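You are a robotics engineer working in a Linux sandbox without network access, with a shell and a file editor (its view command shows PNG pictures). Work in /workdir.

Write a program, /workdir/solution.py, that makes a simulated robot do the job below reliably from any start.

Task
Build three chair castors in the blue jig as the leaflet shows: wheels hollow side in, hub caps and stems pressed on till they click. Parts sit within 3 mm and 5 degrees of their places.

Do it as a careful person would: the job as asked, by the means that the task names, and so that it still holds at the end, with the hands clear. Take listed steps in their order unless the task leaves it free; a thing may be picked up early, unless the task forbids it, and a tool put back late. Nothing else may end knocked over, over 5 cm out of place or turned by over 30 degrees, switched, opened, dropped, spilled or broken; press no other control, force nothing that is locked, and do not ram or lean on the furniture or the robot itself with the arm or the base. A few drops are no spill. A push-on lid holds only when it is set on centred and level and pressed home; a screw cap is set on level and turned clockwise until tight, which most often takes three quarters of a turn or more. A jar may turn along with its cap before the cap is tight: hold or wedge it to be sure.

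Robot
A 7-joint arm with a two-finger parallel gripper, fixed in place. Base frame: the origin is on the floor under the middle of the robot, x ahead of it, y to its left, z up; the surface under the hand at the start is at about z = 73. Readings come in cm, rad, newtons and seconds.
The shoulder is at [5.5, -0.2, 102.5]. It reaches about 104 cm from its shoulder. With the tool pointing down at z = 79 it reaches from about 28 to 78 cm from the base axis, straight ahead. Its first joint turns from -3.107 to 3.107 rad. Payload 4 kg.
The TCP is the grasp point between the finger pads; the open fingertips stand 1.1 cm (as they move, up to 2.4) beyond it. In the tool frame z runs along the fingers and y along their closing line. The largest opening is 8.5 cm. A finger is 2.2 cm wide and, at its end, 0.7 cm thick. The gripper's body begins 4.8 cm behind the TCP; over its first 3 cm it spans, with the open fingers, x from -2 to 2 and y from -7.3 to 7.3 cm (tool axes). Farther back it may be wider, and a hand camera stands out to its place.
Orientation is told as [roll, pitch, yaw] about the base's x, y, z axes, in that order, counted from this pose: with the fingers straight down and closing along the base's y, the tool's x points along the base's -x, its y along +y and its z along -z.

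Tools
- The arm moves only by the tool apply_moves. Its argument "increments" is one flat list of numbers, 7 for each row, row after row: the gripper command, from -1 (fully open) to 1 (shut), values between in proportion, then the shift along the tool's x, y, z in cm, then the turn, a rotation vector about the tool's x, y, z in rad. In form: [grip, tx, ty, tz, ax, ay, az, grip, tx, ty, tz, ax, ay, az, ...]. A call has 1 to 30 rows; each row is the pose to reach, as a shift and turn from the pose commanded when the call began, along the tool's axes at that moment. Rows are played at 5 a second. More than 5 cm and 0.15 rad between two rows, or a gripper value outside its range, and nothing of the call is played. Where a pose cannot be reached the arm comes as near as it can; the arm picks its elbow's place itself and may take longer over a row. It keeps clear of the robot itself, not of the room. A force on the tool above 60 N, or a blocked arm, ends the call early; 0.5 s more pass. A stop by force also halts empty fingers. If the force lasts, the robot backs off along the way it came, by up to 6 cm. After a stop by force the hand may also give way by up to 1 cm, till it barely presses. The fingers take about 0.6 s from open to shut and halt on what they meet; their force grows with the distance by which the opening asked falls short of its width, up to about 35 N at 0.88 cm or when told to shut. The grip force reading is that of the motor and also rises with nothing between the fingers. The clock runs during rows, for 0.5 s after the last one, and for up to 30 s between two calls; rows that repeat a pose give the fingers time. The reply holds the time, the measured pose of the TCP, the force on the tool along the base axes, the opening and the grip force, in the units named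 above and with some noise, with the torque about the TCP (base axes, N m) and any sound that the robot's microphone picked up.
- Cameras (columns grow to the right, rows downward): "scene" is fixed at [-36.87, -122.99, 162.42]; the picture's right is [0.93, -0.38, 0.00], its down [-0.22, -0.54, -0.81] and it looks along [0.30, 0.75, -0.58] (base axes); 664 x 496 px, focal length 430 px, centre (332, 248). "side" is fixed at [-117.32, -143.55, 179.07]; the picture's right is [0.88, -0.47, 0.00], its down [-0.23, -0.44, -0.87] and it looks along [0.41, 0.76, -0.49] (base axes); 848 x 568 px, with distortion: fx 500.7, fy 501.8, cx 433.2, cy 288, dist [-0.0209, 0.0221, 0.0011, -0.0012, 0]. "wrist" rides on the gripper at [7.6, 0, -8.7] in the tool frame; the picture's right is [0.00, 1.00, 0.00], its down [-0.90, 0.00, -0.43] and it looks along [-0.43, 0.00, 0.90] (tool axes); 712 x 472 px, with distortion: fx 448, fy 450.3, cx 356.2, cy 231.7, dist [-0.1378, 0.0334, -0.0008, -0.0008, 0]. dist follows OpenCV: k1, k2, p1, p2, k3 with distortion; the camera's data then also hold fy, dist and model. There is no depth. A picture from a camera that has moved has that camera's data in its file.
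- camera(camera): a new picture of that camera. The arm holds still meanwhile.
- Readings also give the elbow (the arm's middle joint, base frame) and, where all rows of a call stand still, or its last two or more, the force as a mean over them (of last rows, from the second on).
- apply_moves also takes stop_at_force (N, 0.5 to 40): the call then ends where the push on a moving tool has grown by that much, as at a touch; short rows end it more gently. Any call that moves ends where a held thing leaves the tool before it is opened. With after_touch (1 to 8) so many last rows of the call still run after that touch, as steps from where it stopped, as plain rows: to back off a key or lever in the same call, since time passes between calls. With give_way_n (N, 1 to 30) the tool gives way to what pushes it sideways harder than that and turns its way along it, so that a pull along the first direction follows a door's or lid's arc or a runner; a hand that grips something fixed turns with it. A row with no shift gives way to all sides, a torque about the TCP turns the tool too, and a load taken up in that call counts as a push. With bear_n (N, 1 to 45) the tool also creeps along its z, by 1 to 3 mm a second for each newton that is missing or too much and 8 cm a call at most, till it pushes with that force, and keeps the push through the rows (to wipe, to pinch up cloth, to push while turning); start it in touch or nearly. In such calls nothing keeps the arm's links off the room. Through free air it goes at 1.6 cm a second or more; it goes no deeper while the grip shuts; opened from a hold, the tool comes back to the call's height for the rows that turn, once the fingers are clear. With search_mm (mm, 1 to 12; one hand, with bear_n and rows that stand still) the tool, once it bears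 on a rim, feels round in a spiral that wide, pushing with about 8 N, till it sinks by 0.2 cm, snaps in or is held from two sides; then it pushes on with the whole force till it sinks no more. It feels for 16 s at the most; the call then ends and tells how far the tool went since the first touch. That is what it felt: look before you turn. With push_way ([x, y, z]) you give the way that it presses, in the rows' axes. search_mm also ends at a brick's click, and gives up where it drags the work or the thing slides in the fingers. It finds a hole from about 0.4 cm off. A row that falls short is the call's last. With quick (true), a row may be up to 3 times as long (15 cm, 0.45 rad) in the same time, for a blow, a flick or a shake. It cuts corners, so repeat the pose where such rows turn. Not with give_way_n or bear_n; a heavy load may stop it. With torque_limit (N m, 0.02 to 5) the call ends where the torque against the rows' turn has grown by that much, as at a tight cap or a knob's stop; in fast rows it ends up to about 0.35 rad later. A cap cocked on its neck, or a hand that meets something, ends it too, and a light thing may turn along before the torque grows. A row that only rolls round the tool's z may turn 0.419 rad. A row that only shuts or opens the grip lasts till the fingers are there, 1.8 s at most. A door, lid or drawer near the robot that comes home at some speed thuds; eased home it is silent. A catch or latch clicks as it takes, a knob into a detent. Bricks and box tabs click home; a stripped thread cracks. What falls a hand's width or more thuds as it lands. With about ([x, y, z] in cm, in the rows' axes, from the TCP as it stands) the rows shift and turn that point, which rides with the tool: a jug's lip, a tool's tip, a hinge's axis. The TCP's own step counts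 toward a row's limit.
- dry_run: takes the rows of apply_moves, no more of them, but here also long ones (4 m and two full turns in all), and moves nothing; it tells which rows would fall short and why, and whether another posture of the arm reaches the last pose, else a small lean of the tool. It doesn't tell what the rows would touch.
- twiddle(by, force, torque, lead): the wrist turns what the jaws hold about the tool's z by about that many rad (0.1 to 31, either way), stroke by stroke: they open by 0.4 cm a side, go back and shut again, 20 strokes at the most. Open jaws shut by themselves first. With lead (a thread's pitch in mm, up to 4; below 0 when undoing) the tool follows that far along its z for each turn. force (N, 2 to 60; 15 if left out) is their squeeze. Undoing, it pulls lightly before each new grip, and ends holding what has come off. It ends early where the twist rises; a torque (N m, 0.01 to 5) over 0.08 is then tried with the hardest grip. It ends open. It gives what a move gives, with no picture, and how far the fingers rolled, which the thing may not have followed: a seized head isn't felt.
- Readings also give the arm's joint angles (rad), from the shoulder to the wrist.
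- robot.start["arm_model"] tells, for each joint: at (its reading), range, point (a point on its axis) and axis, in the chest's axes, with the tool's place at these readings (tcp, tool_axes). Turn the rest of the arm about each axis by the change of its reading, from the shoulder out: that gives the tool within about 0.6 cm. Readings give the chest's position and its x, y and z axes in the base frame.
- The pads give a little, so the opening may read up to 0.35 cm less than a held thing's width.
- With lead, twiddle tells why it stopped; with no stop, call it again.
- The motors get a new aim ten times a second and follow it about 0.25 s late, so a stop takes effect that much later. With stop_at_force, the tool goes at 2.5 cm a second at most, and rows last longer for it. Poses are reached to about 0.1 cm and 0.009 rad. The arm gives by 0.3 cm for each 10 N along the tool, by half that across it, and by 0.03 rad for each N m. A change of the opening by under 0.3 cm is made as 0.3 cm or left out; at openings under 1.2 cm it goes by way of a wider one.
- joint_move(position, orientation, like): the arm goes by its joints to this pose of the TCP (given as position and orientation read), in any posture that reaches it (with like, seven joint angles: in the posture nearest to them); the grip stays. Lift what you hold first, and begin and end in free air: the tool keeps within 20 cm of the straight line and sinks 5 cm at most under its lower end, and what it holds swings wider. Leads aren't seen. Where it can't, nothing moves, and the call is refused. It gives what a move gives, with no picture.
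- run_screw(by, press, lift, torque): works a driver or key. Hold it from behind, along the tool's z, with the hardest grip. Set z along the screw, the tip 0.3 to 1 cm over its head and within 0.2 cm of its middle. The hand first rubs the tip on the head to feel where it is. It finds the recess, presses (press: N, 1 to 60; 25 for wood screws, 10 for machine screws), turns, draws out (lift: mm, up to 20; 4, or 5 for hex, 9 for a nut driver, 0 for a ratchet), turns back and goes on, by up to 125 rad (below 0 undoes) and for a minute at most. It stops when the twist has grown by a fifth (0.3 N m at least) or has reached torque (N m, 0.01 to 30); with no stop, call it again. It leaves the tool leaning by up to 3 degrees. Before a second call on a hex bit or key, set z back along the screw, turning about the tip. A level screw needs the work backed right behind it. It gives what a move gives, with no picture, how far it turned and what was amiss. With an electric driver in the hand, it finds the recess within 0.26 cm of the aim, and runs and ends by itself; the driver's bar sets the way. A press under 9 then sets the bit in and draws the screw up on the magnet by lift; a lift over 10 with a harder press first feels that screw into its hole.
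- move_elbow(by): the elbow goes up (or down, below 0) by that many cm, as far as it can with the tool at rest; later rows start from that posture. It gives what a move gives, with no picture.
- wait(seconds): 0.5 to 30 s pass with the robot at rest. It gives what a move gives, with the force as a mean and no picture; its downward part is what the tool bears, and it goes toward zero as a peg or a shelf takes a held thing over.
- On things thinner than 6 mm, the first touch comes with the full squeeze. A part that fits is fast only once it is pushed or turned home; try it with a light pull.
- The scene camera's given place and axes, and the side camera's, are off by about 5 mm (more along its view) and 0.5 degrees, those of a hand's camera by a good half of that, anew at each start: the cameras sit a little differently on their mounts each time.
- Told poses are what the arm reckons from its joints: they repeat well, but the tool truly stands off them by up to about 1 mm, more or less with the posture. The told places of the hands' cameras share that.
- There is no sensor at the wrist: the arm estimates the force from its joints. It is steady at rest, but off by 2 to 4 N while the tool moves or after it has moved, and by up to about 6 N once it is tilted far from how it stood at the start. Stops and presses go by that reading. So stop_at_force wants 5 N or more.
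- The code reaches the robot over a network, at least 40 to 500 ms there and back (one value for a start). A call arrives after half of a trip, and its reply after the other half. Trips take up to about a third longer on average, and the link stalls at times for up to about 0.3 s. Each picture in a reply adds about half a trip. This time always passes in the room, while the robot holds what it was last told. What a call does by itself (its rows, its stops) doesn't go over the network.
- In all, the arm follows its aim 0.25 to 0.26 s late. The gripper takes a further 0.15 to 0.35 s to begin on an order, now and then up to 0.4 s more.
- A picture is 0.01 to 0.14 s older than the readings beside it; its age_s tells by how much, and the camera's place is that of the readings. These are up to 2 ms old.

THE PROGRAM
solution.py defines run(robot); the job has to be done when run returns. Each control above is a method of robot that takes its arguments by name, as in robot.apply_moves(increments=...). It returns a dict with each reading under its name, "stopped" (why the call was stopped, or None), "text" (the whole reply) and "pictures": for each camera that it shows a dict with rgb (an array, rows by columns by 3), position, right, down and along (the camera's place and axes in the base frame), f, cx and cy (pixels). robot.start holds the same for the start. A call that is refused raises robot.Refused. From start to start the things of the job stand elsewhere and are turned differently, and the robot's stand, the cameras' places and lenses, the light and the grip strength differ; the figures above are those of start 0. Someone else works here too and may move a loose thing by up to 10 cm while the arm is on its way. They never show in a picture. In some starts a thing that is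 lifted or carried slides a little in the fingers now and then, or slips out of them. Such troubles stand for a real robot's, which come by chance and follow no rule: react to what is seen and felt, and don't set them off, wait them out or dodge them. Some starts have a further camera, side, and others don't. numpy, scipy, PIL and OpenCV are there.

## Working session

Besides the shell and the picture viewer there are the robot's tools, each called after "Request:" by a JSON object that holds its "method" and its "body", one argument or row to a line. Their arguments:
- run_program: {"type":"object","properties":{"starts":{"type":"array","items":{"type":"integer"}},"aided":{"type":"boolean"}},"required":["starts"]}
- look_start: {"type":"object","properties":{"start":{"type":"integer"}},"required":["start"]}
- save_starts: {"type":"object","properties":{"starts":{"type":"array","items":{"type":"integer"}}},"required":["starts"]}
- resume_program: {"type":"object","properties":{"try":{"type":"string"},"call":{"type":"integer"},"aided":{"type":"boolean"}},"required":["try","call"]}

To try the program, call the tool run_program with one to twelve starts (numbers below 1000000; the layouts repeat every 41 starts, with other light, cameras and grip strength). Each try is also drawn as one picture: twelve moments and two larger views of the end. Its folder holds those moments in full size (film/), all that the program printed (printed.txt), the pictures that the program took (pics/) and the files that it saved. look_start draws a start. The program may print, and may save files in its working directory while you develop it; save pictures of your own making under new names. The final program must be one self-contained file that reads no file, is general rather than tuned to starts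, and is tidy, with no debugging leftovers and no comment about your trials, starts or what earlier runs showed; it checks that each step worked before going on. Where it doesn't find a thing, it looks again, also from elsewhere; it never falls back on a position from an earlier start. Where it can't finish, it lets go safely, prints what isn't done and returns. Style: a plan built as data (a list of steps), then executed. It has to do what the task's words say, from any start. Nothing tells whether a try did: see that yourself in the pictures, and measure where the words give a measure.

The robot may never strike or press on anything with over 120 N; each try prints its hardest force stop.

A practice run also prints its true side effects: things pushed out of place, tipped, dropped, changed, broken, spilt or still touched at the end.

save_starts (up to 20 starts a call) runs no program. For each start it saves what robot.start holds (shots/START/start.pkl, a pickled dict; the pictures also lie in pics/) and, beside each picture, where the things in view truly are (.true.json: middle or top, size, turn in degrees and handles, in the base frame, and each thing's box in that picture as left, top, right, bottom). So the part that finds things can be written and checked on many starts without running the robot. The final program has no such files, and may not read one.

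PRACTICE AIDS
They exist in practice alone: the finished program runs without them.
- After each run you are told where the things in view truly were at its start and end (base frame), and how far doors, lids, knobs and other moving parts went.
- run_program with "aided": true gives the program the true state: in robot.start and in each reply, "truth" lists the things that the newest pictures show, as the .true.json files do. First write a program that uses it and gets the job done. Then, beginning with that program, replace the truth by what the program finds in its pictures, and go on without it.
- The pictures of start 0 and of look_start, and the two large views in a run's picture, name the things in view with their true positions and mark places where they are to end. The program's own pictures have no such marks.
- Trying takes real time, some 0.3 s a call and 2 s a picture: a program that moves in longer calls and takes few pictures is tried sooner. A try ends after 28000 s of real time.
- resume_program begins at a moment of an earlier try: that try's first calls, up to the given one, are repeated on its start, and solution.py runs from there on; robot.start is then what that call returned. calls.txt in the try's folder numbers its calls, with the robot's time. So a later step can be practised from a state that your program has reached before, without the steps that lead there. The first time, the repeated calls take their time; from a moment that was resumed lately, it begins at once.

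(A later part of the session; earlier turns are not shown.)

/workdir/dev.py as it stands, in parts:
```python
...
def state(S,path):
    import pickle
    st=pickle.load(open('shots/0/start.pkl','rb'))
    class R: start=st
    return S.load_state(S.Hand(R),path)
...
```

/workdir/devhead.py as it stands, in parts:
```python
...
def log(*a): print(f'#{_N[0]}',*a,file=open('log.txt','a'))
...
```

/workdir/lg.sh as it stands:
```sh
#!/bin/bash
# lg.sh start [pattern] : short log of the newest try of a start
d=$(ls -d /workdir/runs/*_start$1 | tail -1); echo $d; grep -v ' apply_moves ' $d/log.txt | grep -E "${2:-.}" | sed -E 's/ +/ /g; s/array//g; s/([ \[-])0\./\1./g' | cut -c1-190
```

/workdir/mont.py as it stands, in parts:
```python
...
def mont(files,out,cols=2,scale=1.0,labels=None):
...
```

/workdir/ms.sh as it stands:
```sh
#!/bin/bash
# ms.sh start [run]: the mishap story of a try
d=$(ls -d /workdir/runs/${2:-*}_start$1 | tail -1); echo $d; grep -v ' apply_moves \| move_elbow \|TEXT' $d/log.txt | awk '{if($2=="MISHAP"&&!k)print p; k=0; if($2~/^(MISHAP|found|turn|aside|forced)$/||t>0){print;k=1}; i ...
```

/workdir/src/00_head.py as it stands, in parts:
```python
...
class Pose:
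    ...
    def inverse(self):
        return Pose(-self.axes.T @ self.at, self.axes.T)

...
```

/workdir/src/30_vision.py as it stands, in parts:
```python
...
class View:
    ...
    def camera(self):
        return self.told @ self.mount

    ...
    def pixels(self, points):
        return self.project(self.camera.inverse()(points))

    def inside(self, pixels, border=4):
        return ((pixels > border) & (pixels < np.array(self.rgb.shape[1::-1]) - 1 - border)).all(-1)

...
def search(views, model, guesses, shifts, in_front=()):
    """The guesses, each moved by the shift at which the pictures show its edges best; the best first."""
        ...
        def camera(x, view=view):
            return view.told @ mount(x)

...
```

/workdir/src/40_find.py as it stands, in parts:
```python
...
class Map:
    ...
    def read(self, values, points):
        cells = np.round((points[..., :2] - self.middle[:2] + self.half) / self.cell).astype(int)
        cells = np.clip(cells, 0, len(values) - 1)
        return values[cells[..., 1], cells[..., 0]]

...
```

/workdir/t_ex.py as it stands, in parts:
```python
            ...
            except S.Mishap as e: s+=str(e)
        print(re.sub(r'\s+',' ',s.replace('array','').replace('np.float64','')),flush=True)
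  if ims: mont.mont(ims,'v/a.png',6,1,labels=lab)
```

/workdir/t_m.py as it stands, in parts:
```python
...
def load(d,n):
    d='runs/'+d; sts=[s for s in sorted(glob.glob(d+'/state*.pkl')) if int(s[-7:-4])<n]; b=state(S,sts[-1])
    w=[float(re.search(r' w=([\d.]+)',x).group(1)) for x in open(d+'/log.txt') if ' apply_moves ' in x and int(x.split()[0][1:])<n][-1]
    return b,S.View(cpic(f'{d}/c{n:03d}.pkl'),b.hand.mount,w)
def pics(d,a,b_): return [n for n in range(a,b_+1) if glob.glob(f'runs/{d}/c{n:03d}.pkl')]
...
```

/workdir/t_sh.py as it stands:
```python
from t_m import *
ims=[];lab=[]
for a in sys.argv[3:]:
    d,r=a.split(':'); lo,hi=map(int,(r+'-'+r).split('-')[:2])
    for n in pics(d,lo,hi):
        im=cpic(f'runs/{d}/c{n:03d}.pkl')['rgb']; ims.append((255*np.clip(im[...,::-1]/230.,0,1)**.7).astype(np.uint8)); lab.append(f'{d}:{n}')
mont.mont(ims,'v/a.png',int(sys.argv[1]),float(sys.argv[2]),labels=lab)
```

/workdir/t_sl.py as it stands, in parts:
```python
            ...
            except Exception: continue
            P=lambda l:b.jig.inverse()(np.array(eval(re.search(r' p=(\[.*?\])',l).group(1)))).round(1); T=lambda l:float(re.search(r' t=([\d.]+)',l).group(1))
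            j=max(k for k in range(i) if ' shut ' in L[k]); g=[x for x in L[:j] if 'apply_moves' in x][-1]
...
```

Request:
{"method": "run_program", "body": {
  "starts": [82,83,85,89,93,96,98,101]
}}

```text
start 82: the program ran to its end; ended at 1936 s after 728 calls; force stops 0; side effects: none; picture: runs/032_start82/film.png
truly, at the start (base frame, cm): 
truly, at the end (base frame, cm): axle pin middle [43.6, -30.5, 76.7], turned 123.0 degrees; castor wheel middle [43.6, -30.6, 75.1], turned -95.0 degrees; castor wheel middle [43.4, -22.1, 78.0], turned 85.0 degrees; castor body middle [42.1, -30.8, 76.6], turned -90.0 degrees; axle pin middle [43.4, -22.1, 76.7], turned 124.0 degrees; castor wheel middle [43.4, -22.0, 75.1], turned -140.0 degrees; castor wheel middle [43.6, -30.5, 78.0], turned -78.0 degrees; castor body middle [42.1, -39.3, 76.6], turned -90.0 degrees; axle pin middle [43.5, -39.0, 76.7], turned -33.0 degrees; castor wheel middle [43.5, -39.0, 75.1], turned -115.0 degrees; castor wheel middle [43.6, -38.9, 78.0], turned -75.0 degrees; castor body middle [42.0, -22.4, 76.6], turned -90.0 degrees; hub cap middle [39.5, -28.5, 74.7], turned -153.0 degrees; castor stem middle [37.9, -40.9, 76.6], turned -90.0 degrees; hub cap middle [43.6, -30.5, 79.5], turned 147.0 degrees; castor stem middle [37.9, -32.4, 76.6], turned -90.0 degrees
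At the axle of castor 1: forced slip.
At the lower wheel of castor 2: forced slip.
At the body of castor 2: forced slip.
At the upper wheel of castor 3: forced slip.
At the hub cap of castor 3: forced slip.
At the hub cap of castor 3: the fingers met something on the way down.
At the hub cap of castor 3: the fingers met something on the way down.
At the hub cap of castor 3: the fingers met something on the way down.
At the hub cap of castor 3: the fingers met something on the way down.
At the hub cap of castor 3: the fingers met something on the way down.
At the hub cap of castor 3: the fingers met something on the way down.
At the hub cap of castor 3: the fingers met something on the way down.
At the stem of castor 2: forced slip.
Not done: hub cap of castor 3, stem of castor 3.
cpu 273

start 83: the program ran to its end; ended at 1873 s after 732 calls; force stops 0; side effects: castor cap2 on the floor; picture: runs/032_start83/film.png
truly, at the start (base frame, cm): 
truly, at the end (base frame, cm): 
At the axle of castor 3: forced slip.
At the lower wheel of castor 1: forced slip.
At the body of castor 2: forced slip.
At the body of castor 2: the fingers met something on the way down.
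One body cannot be found.
At the hub cap of castor 2: forced slip.
At the stem of castor 2: forced slip.
One stem cannot be found.
Not done: body of castor 3, upper wheel of castor 3, hub cap of castor 3, stem of castor 2, stem of castor 3.
cpu 674

start 85: the program ran to its end; ended at 2056 s after 833 calls; force stops 0; side effects: none; picture: runs/032_start85/film.png
truly, at the start (base frame, cm): 
truly, at the end (base frame, cm): axle pin middle [43.5, -25.5, 76.7], turned -58.0 degrees; castor wheel middle [43.6, -25.5, 75.1], turned 135.0 degrees; castor wheel middle [43.5, -17.0, 78.0], turned 38.0 degrees; castor body middle [42.1, -17.3, 76.6], turned -90.0 degrees; axle pin middle [43.5, -17.0, 76.7], turned -67.0 degrees; castor wheel middle [43.5, -34.0, 75.1], turned -58.0 degrees; castor wheel middle [43.5, -25.5, 78.0], turned -72.0 degrees; castor body middle [42.1, -25.8, 76.6], turned -90.0 degrees; axle pin middle [43.5, -34.0, 76.7], turned 130.0 degrees; castor wheel middle [43.5, -17.0, 75.1], turned 44.0 degrees; castor wheel middle [43.5, -34.0, 78.0], turned -83.0 degrees; castor body middle [42.1, -34.3, 76.6], turned -90.0 degrees; hub cap middle [43.5, -17.0, 79.5], turned 109.0 degrees; castor stem middle [37.9, -35.9, 76.6], turned -90.0 degrees; hub cap middle [43.5, -34.0, 79.5], turned -87.0 degrees; castor stem middle [37.9, -27.4, 76.6], turned -90.0 degrees
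At the axle of castor 3: forced slip.
At the lower wheel of castor 2: the lower wheel is no longer between the fingers.
At the lower wheel of castor 2: forced slip.
At the body of castor 1: the body slipped out.
At the body of castor 3: forced slip.
At the upper wheel of castor 3: forced slip.
At the hub cap of castor 2: forced slip.
At the stem of castor 3: forced slip.
All three castors are built.
cpu 285

start 89: the program ran to its end; ended at 1897 s after 789 calls; force stops 0; side effects: none; picture: runs/032_start89/film.png
truly, at the start (base frame, cm): 
truly, at the end (base frame, cm): axle pin middle [58.5, -29.0, 76.7], turned 171.0 degrees; castor wheel middle [58.6, -29.0, 75.1], turned -18.0 degrees; castor wheel middle [58.5, -20.4, 78.0], turned -84.0 degrees; castor body middle [57.1, -20.8, 76.6], turned -90.0 degrees; axle pin middle [58.6, -20.4, 76.7], turned -11.0 degrees; castor wheel middle [58.6, -20.5, 75.1], turned 138.0 degrees; castor wheel middle [58.6, -28.9, 78.0], turned -81.0 degrees; castor body middle [57.1, -12.4, 76.6], turned -90.0 degrees; axle pin middle [58.5, -12.0, 76.7], turned -32.0 degrees; castor wheel middle [58.5, -12.0, 75.1], turned 150.0 degrees; castor wheel middle [58.5, -12.1, 78.0], turned 110.0 degrees; castor body middle [57.1, -29.3, 76.6], turned -90.0 degrees; hub cap middle [58.6, -20.4, 79.5], turned 58.0 degrees; castor stem middle [46.7, -16.1, 74.6], turned -90.0 degrees; hub cap middle [58.5, -29.0, 79.5], turned -31.0 degrees; castor stem middle [52.9, -30.9, 76.6], turned -90.0 degrees
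At the axle of castor 1: forced slip.
At the lower wheel of castor 3: forced slip.
At the body of castor 2: forced slip.
At the upper wheel of castor 2: forced slip.
At the upper wheel of castor 3: the upper wheel is no longer between the fingers.
At the hub cap of castor 3: forced slip.
At the hub cap of castor 3: the hub cap is no longer between the fingers.
At the hub cap of castor 3: the hub cap is no longer between the fingers.
At the hub cap of castor 3: the hub cap is no longer between the fingers.
At the hub cap of castor 3: the hub cap is no longer between the fingers.
At the hub cap of castor 3: the hub cap is no longer between the fingers.
At the hub cap of castor 3: the hub cap is no longer between the fingers.
At the hub cap of castor 3: the hub cap is no longer between the fingers.
Not done: hub cap of castor 3, stem of castor 3.
cpu 204

start 93: the program ran to its end; ended at 1547 s after 599 calls; force stops 0; side effects: none; picture: runs/032_start93/film.png
truly, at the start (base frame, cm): 
truly, at the end (base frame, cm): axle pin middle [48.5, -17.0, 76.7], turned -148.0 degrees; castor wheel middle [48.5, -25.5, 75.1], turned -156.0 degrees; castor wheel middle [48.5, -17.0, 78.0], turned -148.0 degrees; castor body middle [47.1, -34.3, 76.6], turned -89.0 degrees; axle pin middle [48.5, -34.0, 76.7], turned -7.0 degrees; castor wheel middle [48.6, -17.0, 75.1], turned -110.0 degrees; castor wheel middle [48.6, -34.0, 78.0], turned -74.0 degrees; castor body middle [47.1, -25.8, 76.6], turned -90.0 degrees; axle pin middle [48.6, -25.5, 76.7], turned 11.0 degrees; castor wheel middle [48.5, -34.0, 75.1], turned 24.0 degrees; castor wheel middle [48.6, -25.5, 78.0], turned -90.0 degrees; castor body middle [47.1, -17.3, 76.6],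 turned -90.0 degrees; hub cap middle [48.6, -25.5, 79.5], turned -23.0 degrees; castor stem middle [42.9, -35.9, 76.6], turned -89.0 degrees; hub cap middle [48.6, -17.0, 79.5], turned 8.0 degrees; castor stem middle [42.9, -27.5, 76.6], turned -89.0 degrees
At the axle of castor 2: forced slip.
At the lower wheel of castor 2: forced slip.
At the body of castor 2: forced slip.
At the upper wheel of castor 1: forced slip.
At the hub cap of castor 1: forced slip.
At the stem of castor 2: forced slip.
All three castors are built.
cpu 195

start 96: the program ran to its end; ended at 1487 s after 636 calls; force stops 0; side effects: none; picture: runs/032_start96/film.png
truly, at the start (base frame, cm): 
truly, at the end (base frame, cm): axle pin middle [20.9, -54.8, 76.7], turned -21.0 degrees; castor wheel middle [20.9, -54.8, 75.1], turned -157.0 degrees; castor wheel middle [32.8, -42.8, 78.0], turned -133.0 degrees; castor body middle [25.7, -48.1, 76.6], turned -135.0 degrees; axle pin middle [26.9, -48.8, 76.7], turned 168.0 degrees; castor wheel middle [26.9, -48.8, 75.1], turned -85.0 degrees; castor wheel middle [26.9, -48.9, 78.0], turned -60.0 degrees; castor body middle [19.7, -54.0, 76.6], turned -135.0 degrees; axle pin middle [32.9, -42.8, 76.7], turned 43.0 degrees; castor wheel middle [32.9, -42.8, 75.1], turned -167.0 degrees; castor wheel middle [20.9, -54.8, 78.0], turned -126.0 degrees; castor body middle [31.6, -42.0, 76.6], turned -135.0 degrees; hub cap middle [26.9, -48.8, 79.5], turned 110.0 degrees; castor stem middle [21.7, -37.3, 74.6], turned -135.0 degrees; hub cap middle [20.9, -54.8, 79.5], turned 126.0 degrees; castor stem middle [15.6, -52.1, 76.6], turned 45.0 degrees
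At the axle of castor 3: forced slip.
At the lower wheel of castor 2: forced slip.
At the body of castor 3: forced slip.
At the upper wheel of castor 1: forced slip.
At the hub cap of castor 3: forced slip.
At the hub cap of castor 3: the fingers met something on the way down.
At the hub cap of castor 3: the fingers met something on the way down.
At the hub cap of castor 3: the fingers met something on the way down.
At the hub cap of castor 3: the fingers met something on the way down.
At the hub cap of castor 3: the fingers met something on the way down.
At the hub cap of castor 3: the fingers met something on the way down.
At the hub cap of castor 3: the fingers met something on the way down.
At the stem of castor 1: forced slip.
Not done: hub cap of castor 3, stem of castor 3.
cpu 188

start 98: the program ran to its end; ended at 2517 s after 1054 calls; force stops 0; side effects: none; picture: runs/032_start98/film.png
truly, at the start (base frame, cm): 
truly, at the end (base frame, cm): axle pin middle [58.5, -29.0, 76.7], turned 133.0 degrees; castor wheel middle [58.5, -29.0, 75.1], turned -79.0 degrees; castor wheel middle [58.4, -11.9, 78.0], turned 31.0 degrees; castor body middle [57.1, -29.3, 76.6], turned -90.0 degrees; axle pin middle [58.5, -11.9, 76.7], turned -10.0 degrees; castor wheel middle [58.4, -11.9, 75.1], turned -74.0 degrees; castor wheel middle [58.5, -20.4, 78.0], turned -74.0 degrees; castor body middle [57.1, -12.3, 76.6], turned -89.0 degrees; axle pin middle [58.5, -20.5, 76.7], turned 177.0 degrees; castor wheel middle [58.5, -20.5, 75.1], turned -1.0 degrees; castor wheel middle [58.5, -29.0, 78.0], turned -63.0 degrees; castor body middle [57.1, -20.8, 76.6], turned -89.0 degrees; hub cap middle [58.5, -29.0, 79.5], turned -57.0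 degrees; castor stem middle [52.9, -30.9, 76.6], turned -90.0 degrees; hub cap middle [58.5, -20.5, 79.5], turned -16.0 degrees; castor stem middle [52.9, -22.4, 76.6], turned -89.0 degrees
At the axle of castor 1: the axle slipped out.
At the axle of castor 2: forced slip.
At the axle of castor 3: the hand did not get there (None).
At the lower wheel of castor 1: forced slip.
At the body of castor 1: forced slip.
At the body of castor 3: the body slipped out.
At the body of castor 3: the body is no longer between the fingers.
At the upper wheel of castor 3: forced slip.
At the upper wheel of castor 3: the upper wheel slipped out.
At the hub cap of castor 3: forced slip.
At the hub cap of castor 3: the fingers met something on the way down.
At the hub cap of castor 3: the fingers met something on the way down.
At the hub cap of castor 3: the fingers met something on the way down.
At the hub cap of castor 3: the fingers met something on the way down.
At the hub cap of castor 3: the fingers met something on the way down.
At the hub cap of castor 3: the fingers met something on the way down.
At the hub cap of castor 3: the fingers met something on the way down.
At the stem of castor 2: forced slip.
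Not done: hub cap of castor 3, stem of castor 3.
cpu 251

start 101: the program ran to its end; ended at 1435 s after 588 calls; force stops 0; side effects: none; picture: runs/032_start101/film.png
truly, at the start (base frame, cm): 
truly, at the end (base frame, cm): axle pin middle [29.4, -39.3, 76.7], turned -153.0 degrees; castor wheel middle [23.4, -45.3, 75.1], turned 51.0 degrees; castor wheel middle [23.4, -45.3, 78.0], turned -135.0 degrees; castor body middle [22.2, -44.5, 76.6], turned -135.0 degrees; axle pin middle [17.4, -51.3, 76.7], turned -111.0 degrees; castor wheel middle [29.4, -39.3, 75.1], turned 143.0 degrees; castor wheel middle [17.4, -51.3, 78.0], turned -36.0 degrees; castor body middle [28.2, -38.5, 76.6], turned -135.0 degrees; axle pin middle [23.4, -45.3, 76.7], turned -103.0 degrees; castor wheel middle [17.4, -51.3, 75.1], turned 119.0 degrees; castor wheel middle [29.4, -39.3, 78.0], turned -127.0 degrees; castor body middle [16.2, -50.5, 76.6], turned -135.0 degrees; hub cap middle [29.4, -39.3, 79.5], turned 164.0 degrees; castor stem middle [24.1, -36.6, 76.6], turned -135.0 degrees; hub cap middle [23.4, -45.3, 79.5], turned -91.0 degrees; castor stem middle [18.1, -42.6, 76.6], turned -135.0 degrees
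At the axle of castor 1: forced slip.
At the lower wheel of castor 1: forced slip.
At the body of castor 3: forced slip.
At the upper wheel of castor 1: forced slip.
At the hub cap of castor 2: forced slip.
At the stem of castor 1: forced slip.
All three castors are built.
cpu 194
```

```bash
cd /workdir; for s in 82 96 98 89; do ./ms.sh $s 032 | grep -A11 "forced slip ('hub" | cut -c1-120;  ./lg.sh $s 'fallen hub' | head -3; done; ./ms.sh 83 032 | grep -A40 "forced slip ('body" | cut -c1-120 | head -40
```

```text
#505 forced slip ('hub cap', 2) [-2.704 2.951 9.495]
#505 MISHAP forced slip
#521 found hub cap (([-3.968, 2.016, .56 ]), 179, (1.22), .96)
#521 turn 2.4 1 -.02
#525 MISHAP the fingers met something on the way down
#541 found hub cap (([-3.976, 2.007, .552]), 179, (1.22), .96)
#541 turn 2.4 1 -.01
#544 MISHAP the fingers met something on the way down
#560 found hub cap (([-3.979, 2.026, .558]), 178, (1.21), .95)
#560 turn 2.4 1 -.02
#564 MISHAP the fingers met something on the way down
#578 found hub cap (([-3.967, 2.021, .548]), 179, (1.21), .97)
/workdir/runs/032_start82
#521 cheapest the fallen hub cap 24.29
#541 cheapest the fallen hub cap 26.69
#449 forced slip ('hub cap', 2) [-.24 8.633 8.798]
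#449 MISHAP forced slip
#464 found hub cap (([-1.358, 3.575, 1.214]), 83, (1.16), .94)
#464 turn 2.4 15 -.26
#467 MISHAP the fingers met something on the way down
#482 found hub cap (([-1.371, 3.587, 1.234]), 82, (1.18), .94)
#482 turn 2.4 15 -.26
#485 MISHAP the fingers met something on the way down
#500 found hub cap (([-1.377, 3.57 , 1.223]), 82, (1.17), .93)
#500 turn 2.4 15 -.26
#503 MISHAP the fingers met something on the way down
#518 found hub cap (([-1.36 , 3.57 , 1.231]), 83, (1.18), .91)
/workdir/runs/032_start96
#464 cheapest the fallen hub cap 24.68
#482 cheapest the fallen hub cap 26.19
#825 forced slip ('hub cap', 2) [-.491 -2.132 9.3 ]
#825 MISHAP forced slip
#844 found hub cap (([-.526, -3.576, 1.2 ]), 91, (1.2), .84)
#844 turn 2.4 41 -.5
#847 MISHAP the fingers met something on the way down
#865 found hub cap (([-.526, -3.588, 1.22 ]), 92, (1.21), .85)
#865 turn 2.4 41 -.5
#867 MISHAP the fingers met something on the way down
#884 found hub cap (([-.509, -3.583, 1.184]), 90, (1.18), .81)
#884 turn 2.4 30 .5
#886 MISHAP the fingers met something on the way down
#904 found hub cap (([-.532, -3.55 , 1.195]), 92, (1.19), .84)
/workdir/runs/032_start98
#844 cheapest the fallen hub cap 33.73
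#865 cheapest the fallen hub cap 35.79
#599 forced slip ('hub cap', 2) [.736 8.349 8.83 ]
#599 MISHAP forced slip
#614 found hub cap (([14.351, 9.138, -.646]), 179, (.02), .83)
#614 turn 2.4 45 .03
#619 down [ .129 -.209 -.045] .47 1.0 [ .087 -.097 .12 ]
#620 shut 2.32 [ .039 -.017 .202]
#621 aside [10.998 5.078 1.673] 35 100
#639 found hub cap (([10.983, 6.541, .013]), 83, (-.04), .8)
#639 turn 2.4 45 -.0
#643 down [.017 .312 .083] .6 1.0 [-.059 -.022 .056]
#643 MISHAP the hub cap is no longer between the fingers
#658 found hub cap (([10.987, 6.528, . ]), 82, (-.06), .76)
/workdir/runs/032_start89
#614 cheapest the fallen hub cap 5.72
#639 cheapest the fallen hub cap 1.61
#283 forced slip ('body', 1) [ .127 -.043 9.032]
#283 MISHAP forced slip
#299 found body (([.319, 5.676, 3.143]), 129, (1.29), .67)
#299 turn 2.08 54 -.55
#302 MISHAP the fingers met something on the way down
#317 found body (([-2.163, 6.042, 3.589]), 130, (2.6), .32)
#324 found body (([-.075, .091, 1.604]), 2, (1.57), .33)
#336 found body (([-.814, 4.785, 3.394]), 121, (-.19), .31)
#416 found body (([23.387, 21.047, 2.781]), 125, (1.71), .39)
#434 found body (([22.597, 3.28 , 3.27 ]), 35, (1.86), .35)
#441 found body (([24.577, 7.738, 2.412]), 58, (1.3), .45)
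#512 forced slip ('hub cap', 1) [-3.794 -7.667 9.312]
#512 MISHAP forced slip
#529 found hub cap None
#596 found hub cap (([25.431, -5.829, 3.895]), 127, (3.94), .75)
#644 forced slip ('stem', 1) [-9.287 -1.903 8.962]
#644 MISHAP forced slip
#661 found stem (([-1.321, 2.987, .917]), 83, (-.11), .47)
#668 found stem (([-10.818, -.164, .541]), 3, (.92), .49)
#731 found stem (([-11.148, -.148, .63 ]), 3, (1.04), .53)
```

```bash
cd /workdir; python t_sh.py 4 .55 032_start82:521 032_start96:464 032_start98:839-844 032_start89:643 032_start83:295-317 032_start83:664-668
```

```text
(no output)
```

View /workdir/v/a.png

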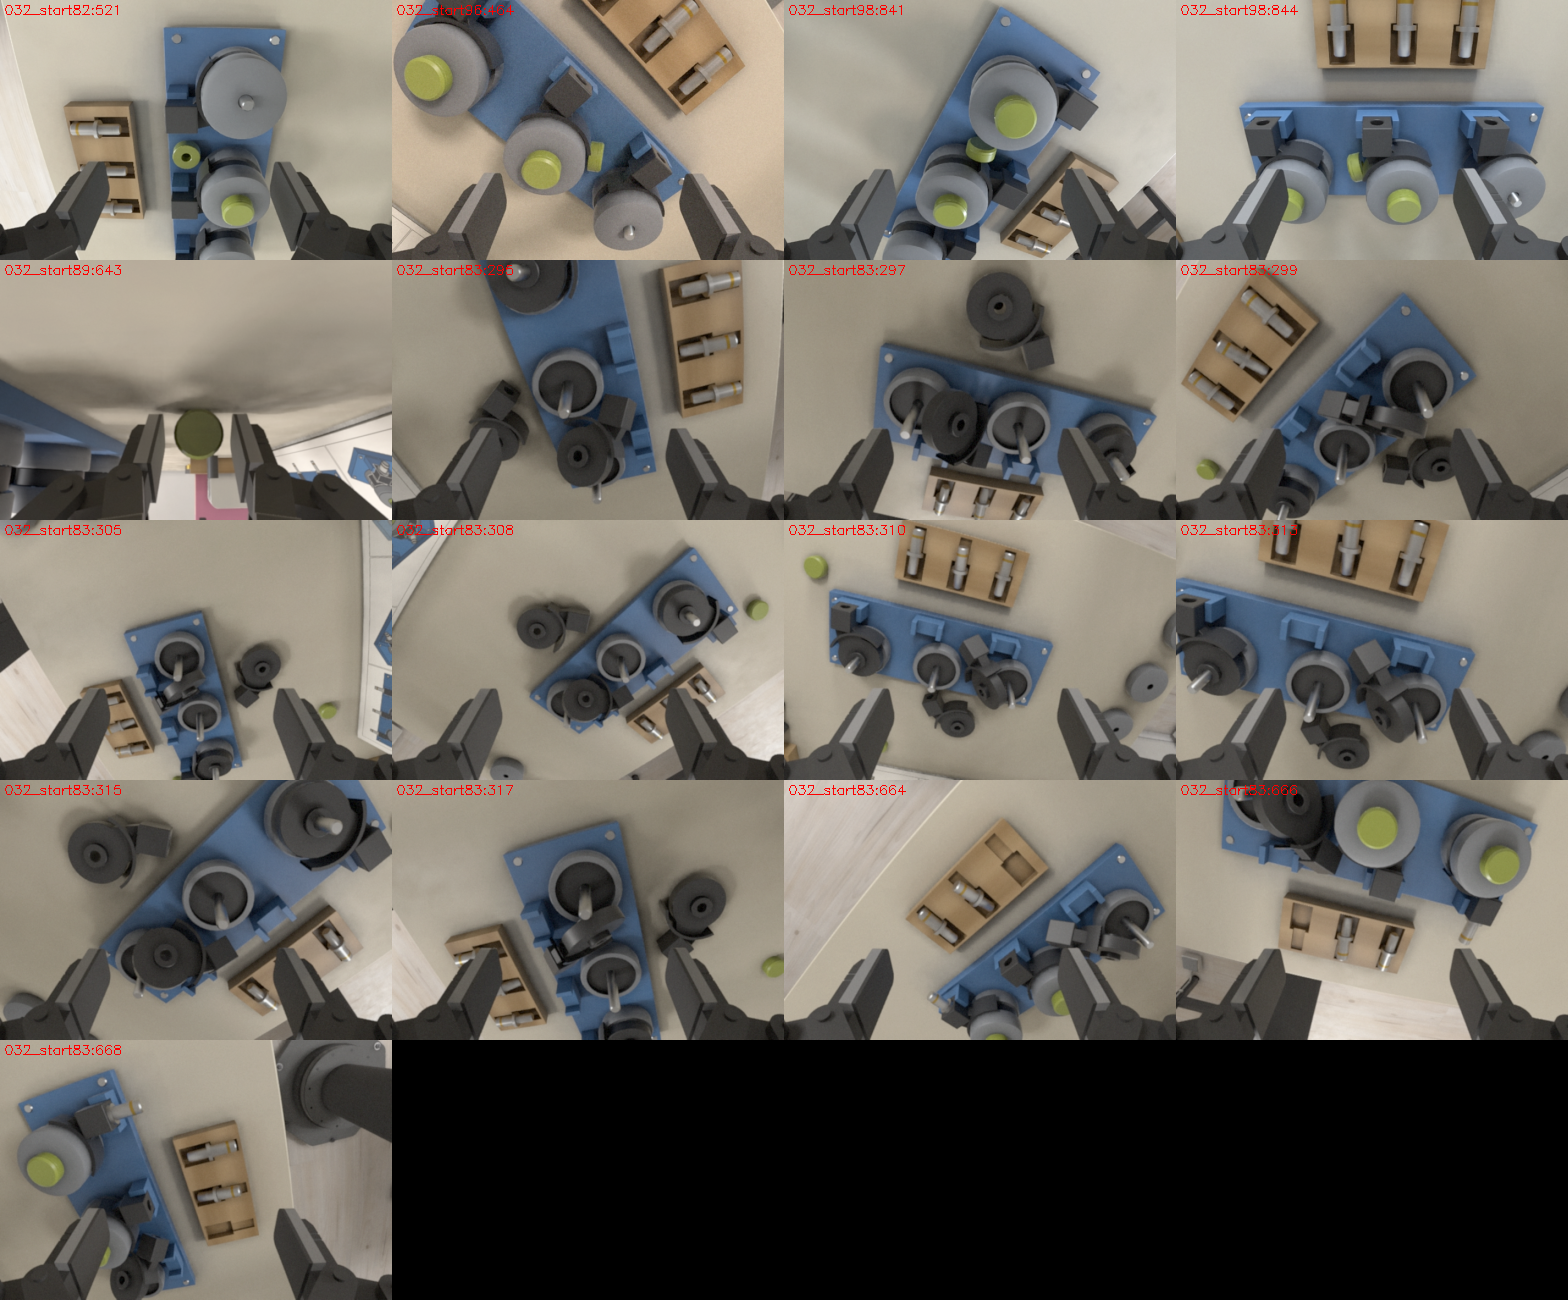

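```bash
cd /workdir; cat > t_rs.py <<'E'
from t_m import *
for d in sorted(glob.glob('runs/0*')):
    if not glob.glob(d+'/log.txt') or not glob.glob(d+'/state*.pkl'): continue
    L=open(d+'/log.txt').read().splitlines(); b=None
    P=lambda l:np.array(re.search(r' p=\[([^]]*)\]',l).group(1).split(','),float); T=lambda l:float(re.search(r' t=([\d.]+)',l).group(1))
    for i,l in enumerate(L):
        if 'MISHAP' in l and 'slipped out' in l:
            b=b or state(S,sorted(glob.glob(d+'/state*.pkl'))[0])
            k=max(j for j in range(i) if ' shut ' in L[j]); g=[x for x in L[:k] if 'apply_moves' in x][-1]; e=[x for x in L[:i] if 'apply_moves' in x][-1]
            f=next((x for x in L[i:] if ' found ' in x and re.search(r'0\.[6-9]\d?\)$',x)),'')
            print(d[5:],l.split('MISHAP the ')[1][:11].ljust(11),'from',b.jig.inverse()(P(g)).round(),'at',b.jig.inverse()(P(e)).round(),'t',round(T(e)-T(g),1),re.search(r'row \d+',e).group(0) if 'row ' in e else '',re.sub(r'\s+',' ',f[f.find('(['):].replace('np.float64',''))[:42])
E
timeout 300 python t_rs.py
```

```text
017_start3 axle slippe from [ 7. -8.  5.] at [ 7. -8. 12.] t 1.3 row 4 
017_start3 body slippe from [14.  2.  2.] at [13.  2. 10.] t 1.6 row 5 
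017_start6 axle slippe from [-14.  11.   5.] at [ 0.  0. 13.] t 3.7 row 16 
017_start6 body slippe from [14.  0.  2.] at [11.  2. 13.] t 3.4  
022_start10 lower wheel from [ 8. 20.  3.] at [ 8. 20.  9.] t 1.5 row 5 
023_start10 upper wheel from [-5. 25.  1.] at [-5. 25.  9.] t 1.5 row 5 ([-5.572, 23.386, -0.374]), 1, (-0.09), 0.
023_start10 hub cap sli from [ -8. -24.   1.] at [ -8. -24.   9.] t 1.6 row 5 ([ -1.034, -22.062, -0.751]), 1, (-0.07), 
023_start17 axle slippe from [ -4. -31.   5.] at [ -4. -31.  12.] t 1.6 row 4 ([ -3.816, -30.642, -0.94 ]), 0, (0.0), 0.
023_start17 lower wheel from [-10. -14.   1.] at [ -8. -10.   9.] t 2.2 row 6 ([-12.53 , -9.687, -0.325]), 1, (-0.05), 0
024_start48 upper wheel from [-3. 26.  1.] at [-2. 20.  9.] t 2.5 row 8 ([-2.465, 21.534, -0.37 ]), 0, (-0.06), 0.
024_start55 hub cap sli from [11.  7.  1.] at [3. 2. 9.] t 2.3 row 8 ([ 7.599, 4.045, -0.632]), 180, (0.01), 0.
024_start55 hub cap sli from [8. 5. 1.] at [10.  4. 11.] t 9.0 row 1 ([10.012, 12.02 , -0.015]), 82, (-0.07), 0
024_start56 body slippe from [ 12. -14.   2.] at [ 7. -8. 10.] t 2.1 row 8 ([16.824, -6.883, -0.104]), 1, (0.03), 0.7
025_start55 upper wheel from [-11.  29.   1.] at [-11.  29.   9.] t 1.8 row 5 ([-11.445, 28.574, -0.362]), 1, (-0.04), 0
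028_start10 lower wheel from [12. 18.  1.] at [ 9. 14.  9.] t 2.1 row 6 ([11.535, 18.13 , -0.294]), 1, (0.02), 0.8
028_start10 upper wheel from [-13.  28.   1.] at [-12.  26.   9.] t 1.6 row 5 ([-12.996, 27.383, -0.338]), 1, (-0.02), 0
028_start4 stem slippe from [-7. 21.  2.] at [-9. -2.  6.] t 12.8 row 6 ([-6.633, 2.354, -0.4 ]), 7, (-0.01), 0.86
031_start10 axle slippe from [11. -9.  5.] at [-0.  8. 11.] t 2.9 row 13 ([1.512, 6.04 , 0.281]), 0, (1.23), 0.85)
031_start10 lower wheel from [ 5. 19.  1.] at [ 5. 19.  8.] t 1.6 row 4 ([ 4.505, 18.844, -0.279]), 0, (0.05), 0.8
031_start10 body slippe from [14.  1.  2.] at [ 2.  0. 10.] t 2.2 row 9 ([ 7.13 , 3.804, -0.107]), 0, (0.04), 0.81
031_start50 body slippe from [  6. -24.   2.] at [  5. -20.  10.] t 1.7 row 6 ([ 6.749, -26.585, -0.147]), 180, (0.01), 
031_start9 stem slippe from [-7. -2.  1.] at [-7. -2.  4.] t 1.0 row 3 ([-7.396, -1.713, -0.413]), 7, (-0.01), 0.
032_start85 body slippe from [  1. -20.   2.] at [  1. -20.   9.] t 1.6 row 5 ([ 1.541, -20.378, -0.126]), 0, (0.03), 0.
032_start98 axle slippe from [ -7. -24.   5.] at [ 0. -8.  9.] t 3.0 row 13 ([ 0.654, -8.534, 0.747]), 96, (0.73), 0.8
032_start98 body slippe from [17. -1.  2.] at [ 1.  7. 10.] t 2.6 row 11 ([ 9.099, 9.011, -0.136]), 180, (0.02), 0.
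032_start98 upper wheel from [-7. 20.  1.] at [ 9. 17. 12.] t 9.6 row 21 ([ 7.931, 17.433, -0.287]), 180, (0.05), 0
```

```bash
cd /workdir; cat > t_z.py <<'E'
from t_m import *
d=sys.argv[1]; ims=[]; c=np.array(sys.argv[3].split(','),float); half=float(sys.argv[4])
for n in pics(d,*map(int,sys.argv[2].split('-'))):
    b,v=load(d,n); q=v.pixels(b.jig(c)[None])[0]; r=half*450/np.linalg.norm(v.camera.at-b.jig(c))
    if not v.inside(q): continue
    im=cv2.getRectSubPix(v.rgb[...,::-1].copy(),(int(2*r),int(2*r)),(float(q[0]),float(q[1])))
    ims.append(cv2.resize((255*np.clip(im/230.,0,1)**.7).astype(np.uint8),(380,380),interpolation=cv2.INTER_CUBIC))
mont.mont(ims,'v/a.png',4,1)
E
python t_z.py 032_start83 636-668 -11.4,0,0.4 4; ./lg.sh 83 'stems|examine stem|above stem' | cut -c1-170
```

```text
/workdir/runs/032_start83
#624 above stem of castor 1 1.1 0 (([ .022, -.008, . ]), .7)
#639 above stem of castor 2 1.1 0 (([ .011, -.042, . ]), .54)
#654 stems [(([-.939, 3.672, .876]), .51, .77)]
#661 examine stem [-1.289 3.86 .828] 0
#668 examine stem [-9.287 -1.903 1.8 ] 0
#723 stems [(([-11.457, .017, .802]), .58, .97), (([-10.582, -.346, .789]), .51, .95)]
#731 examine stem [-11.061 .045 .754] 0
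```

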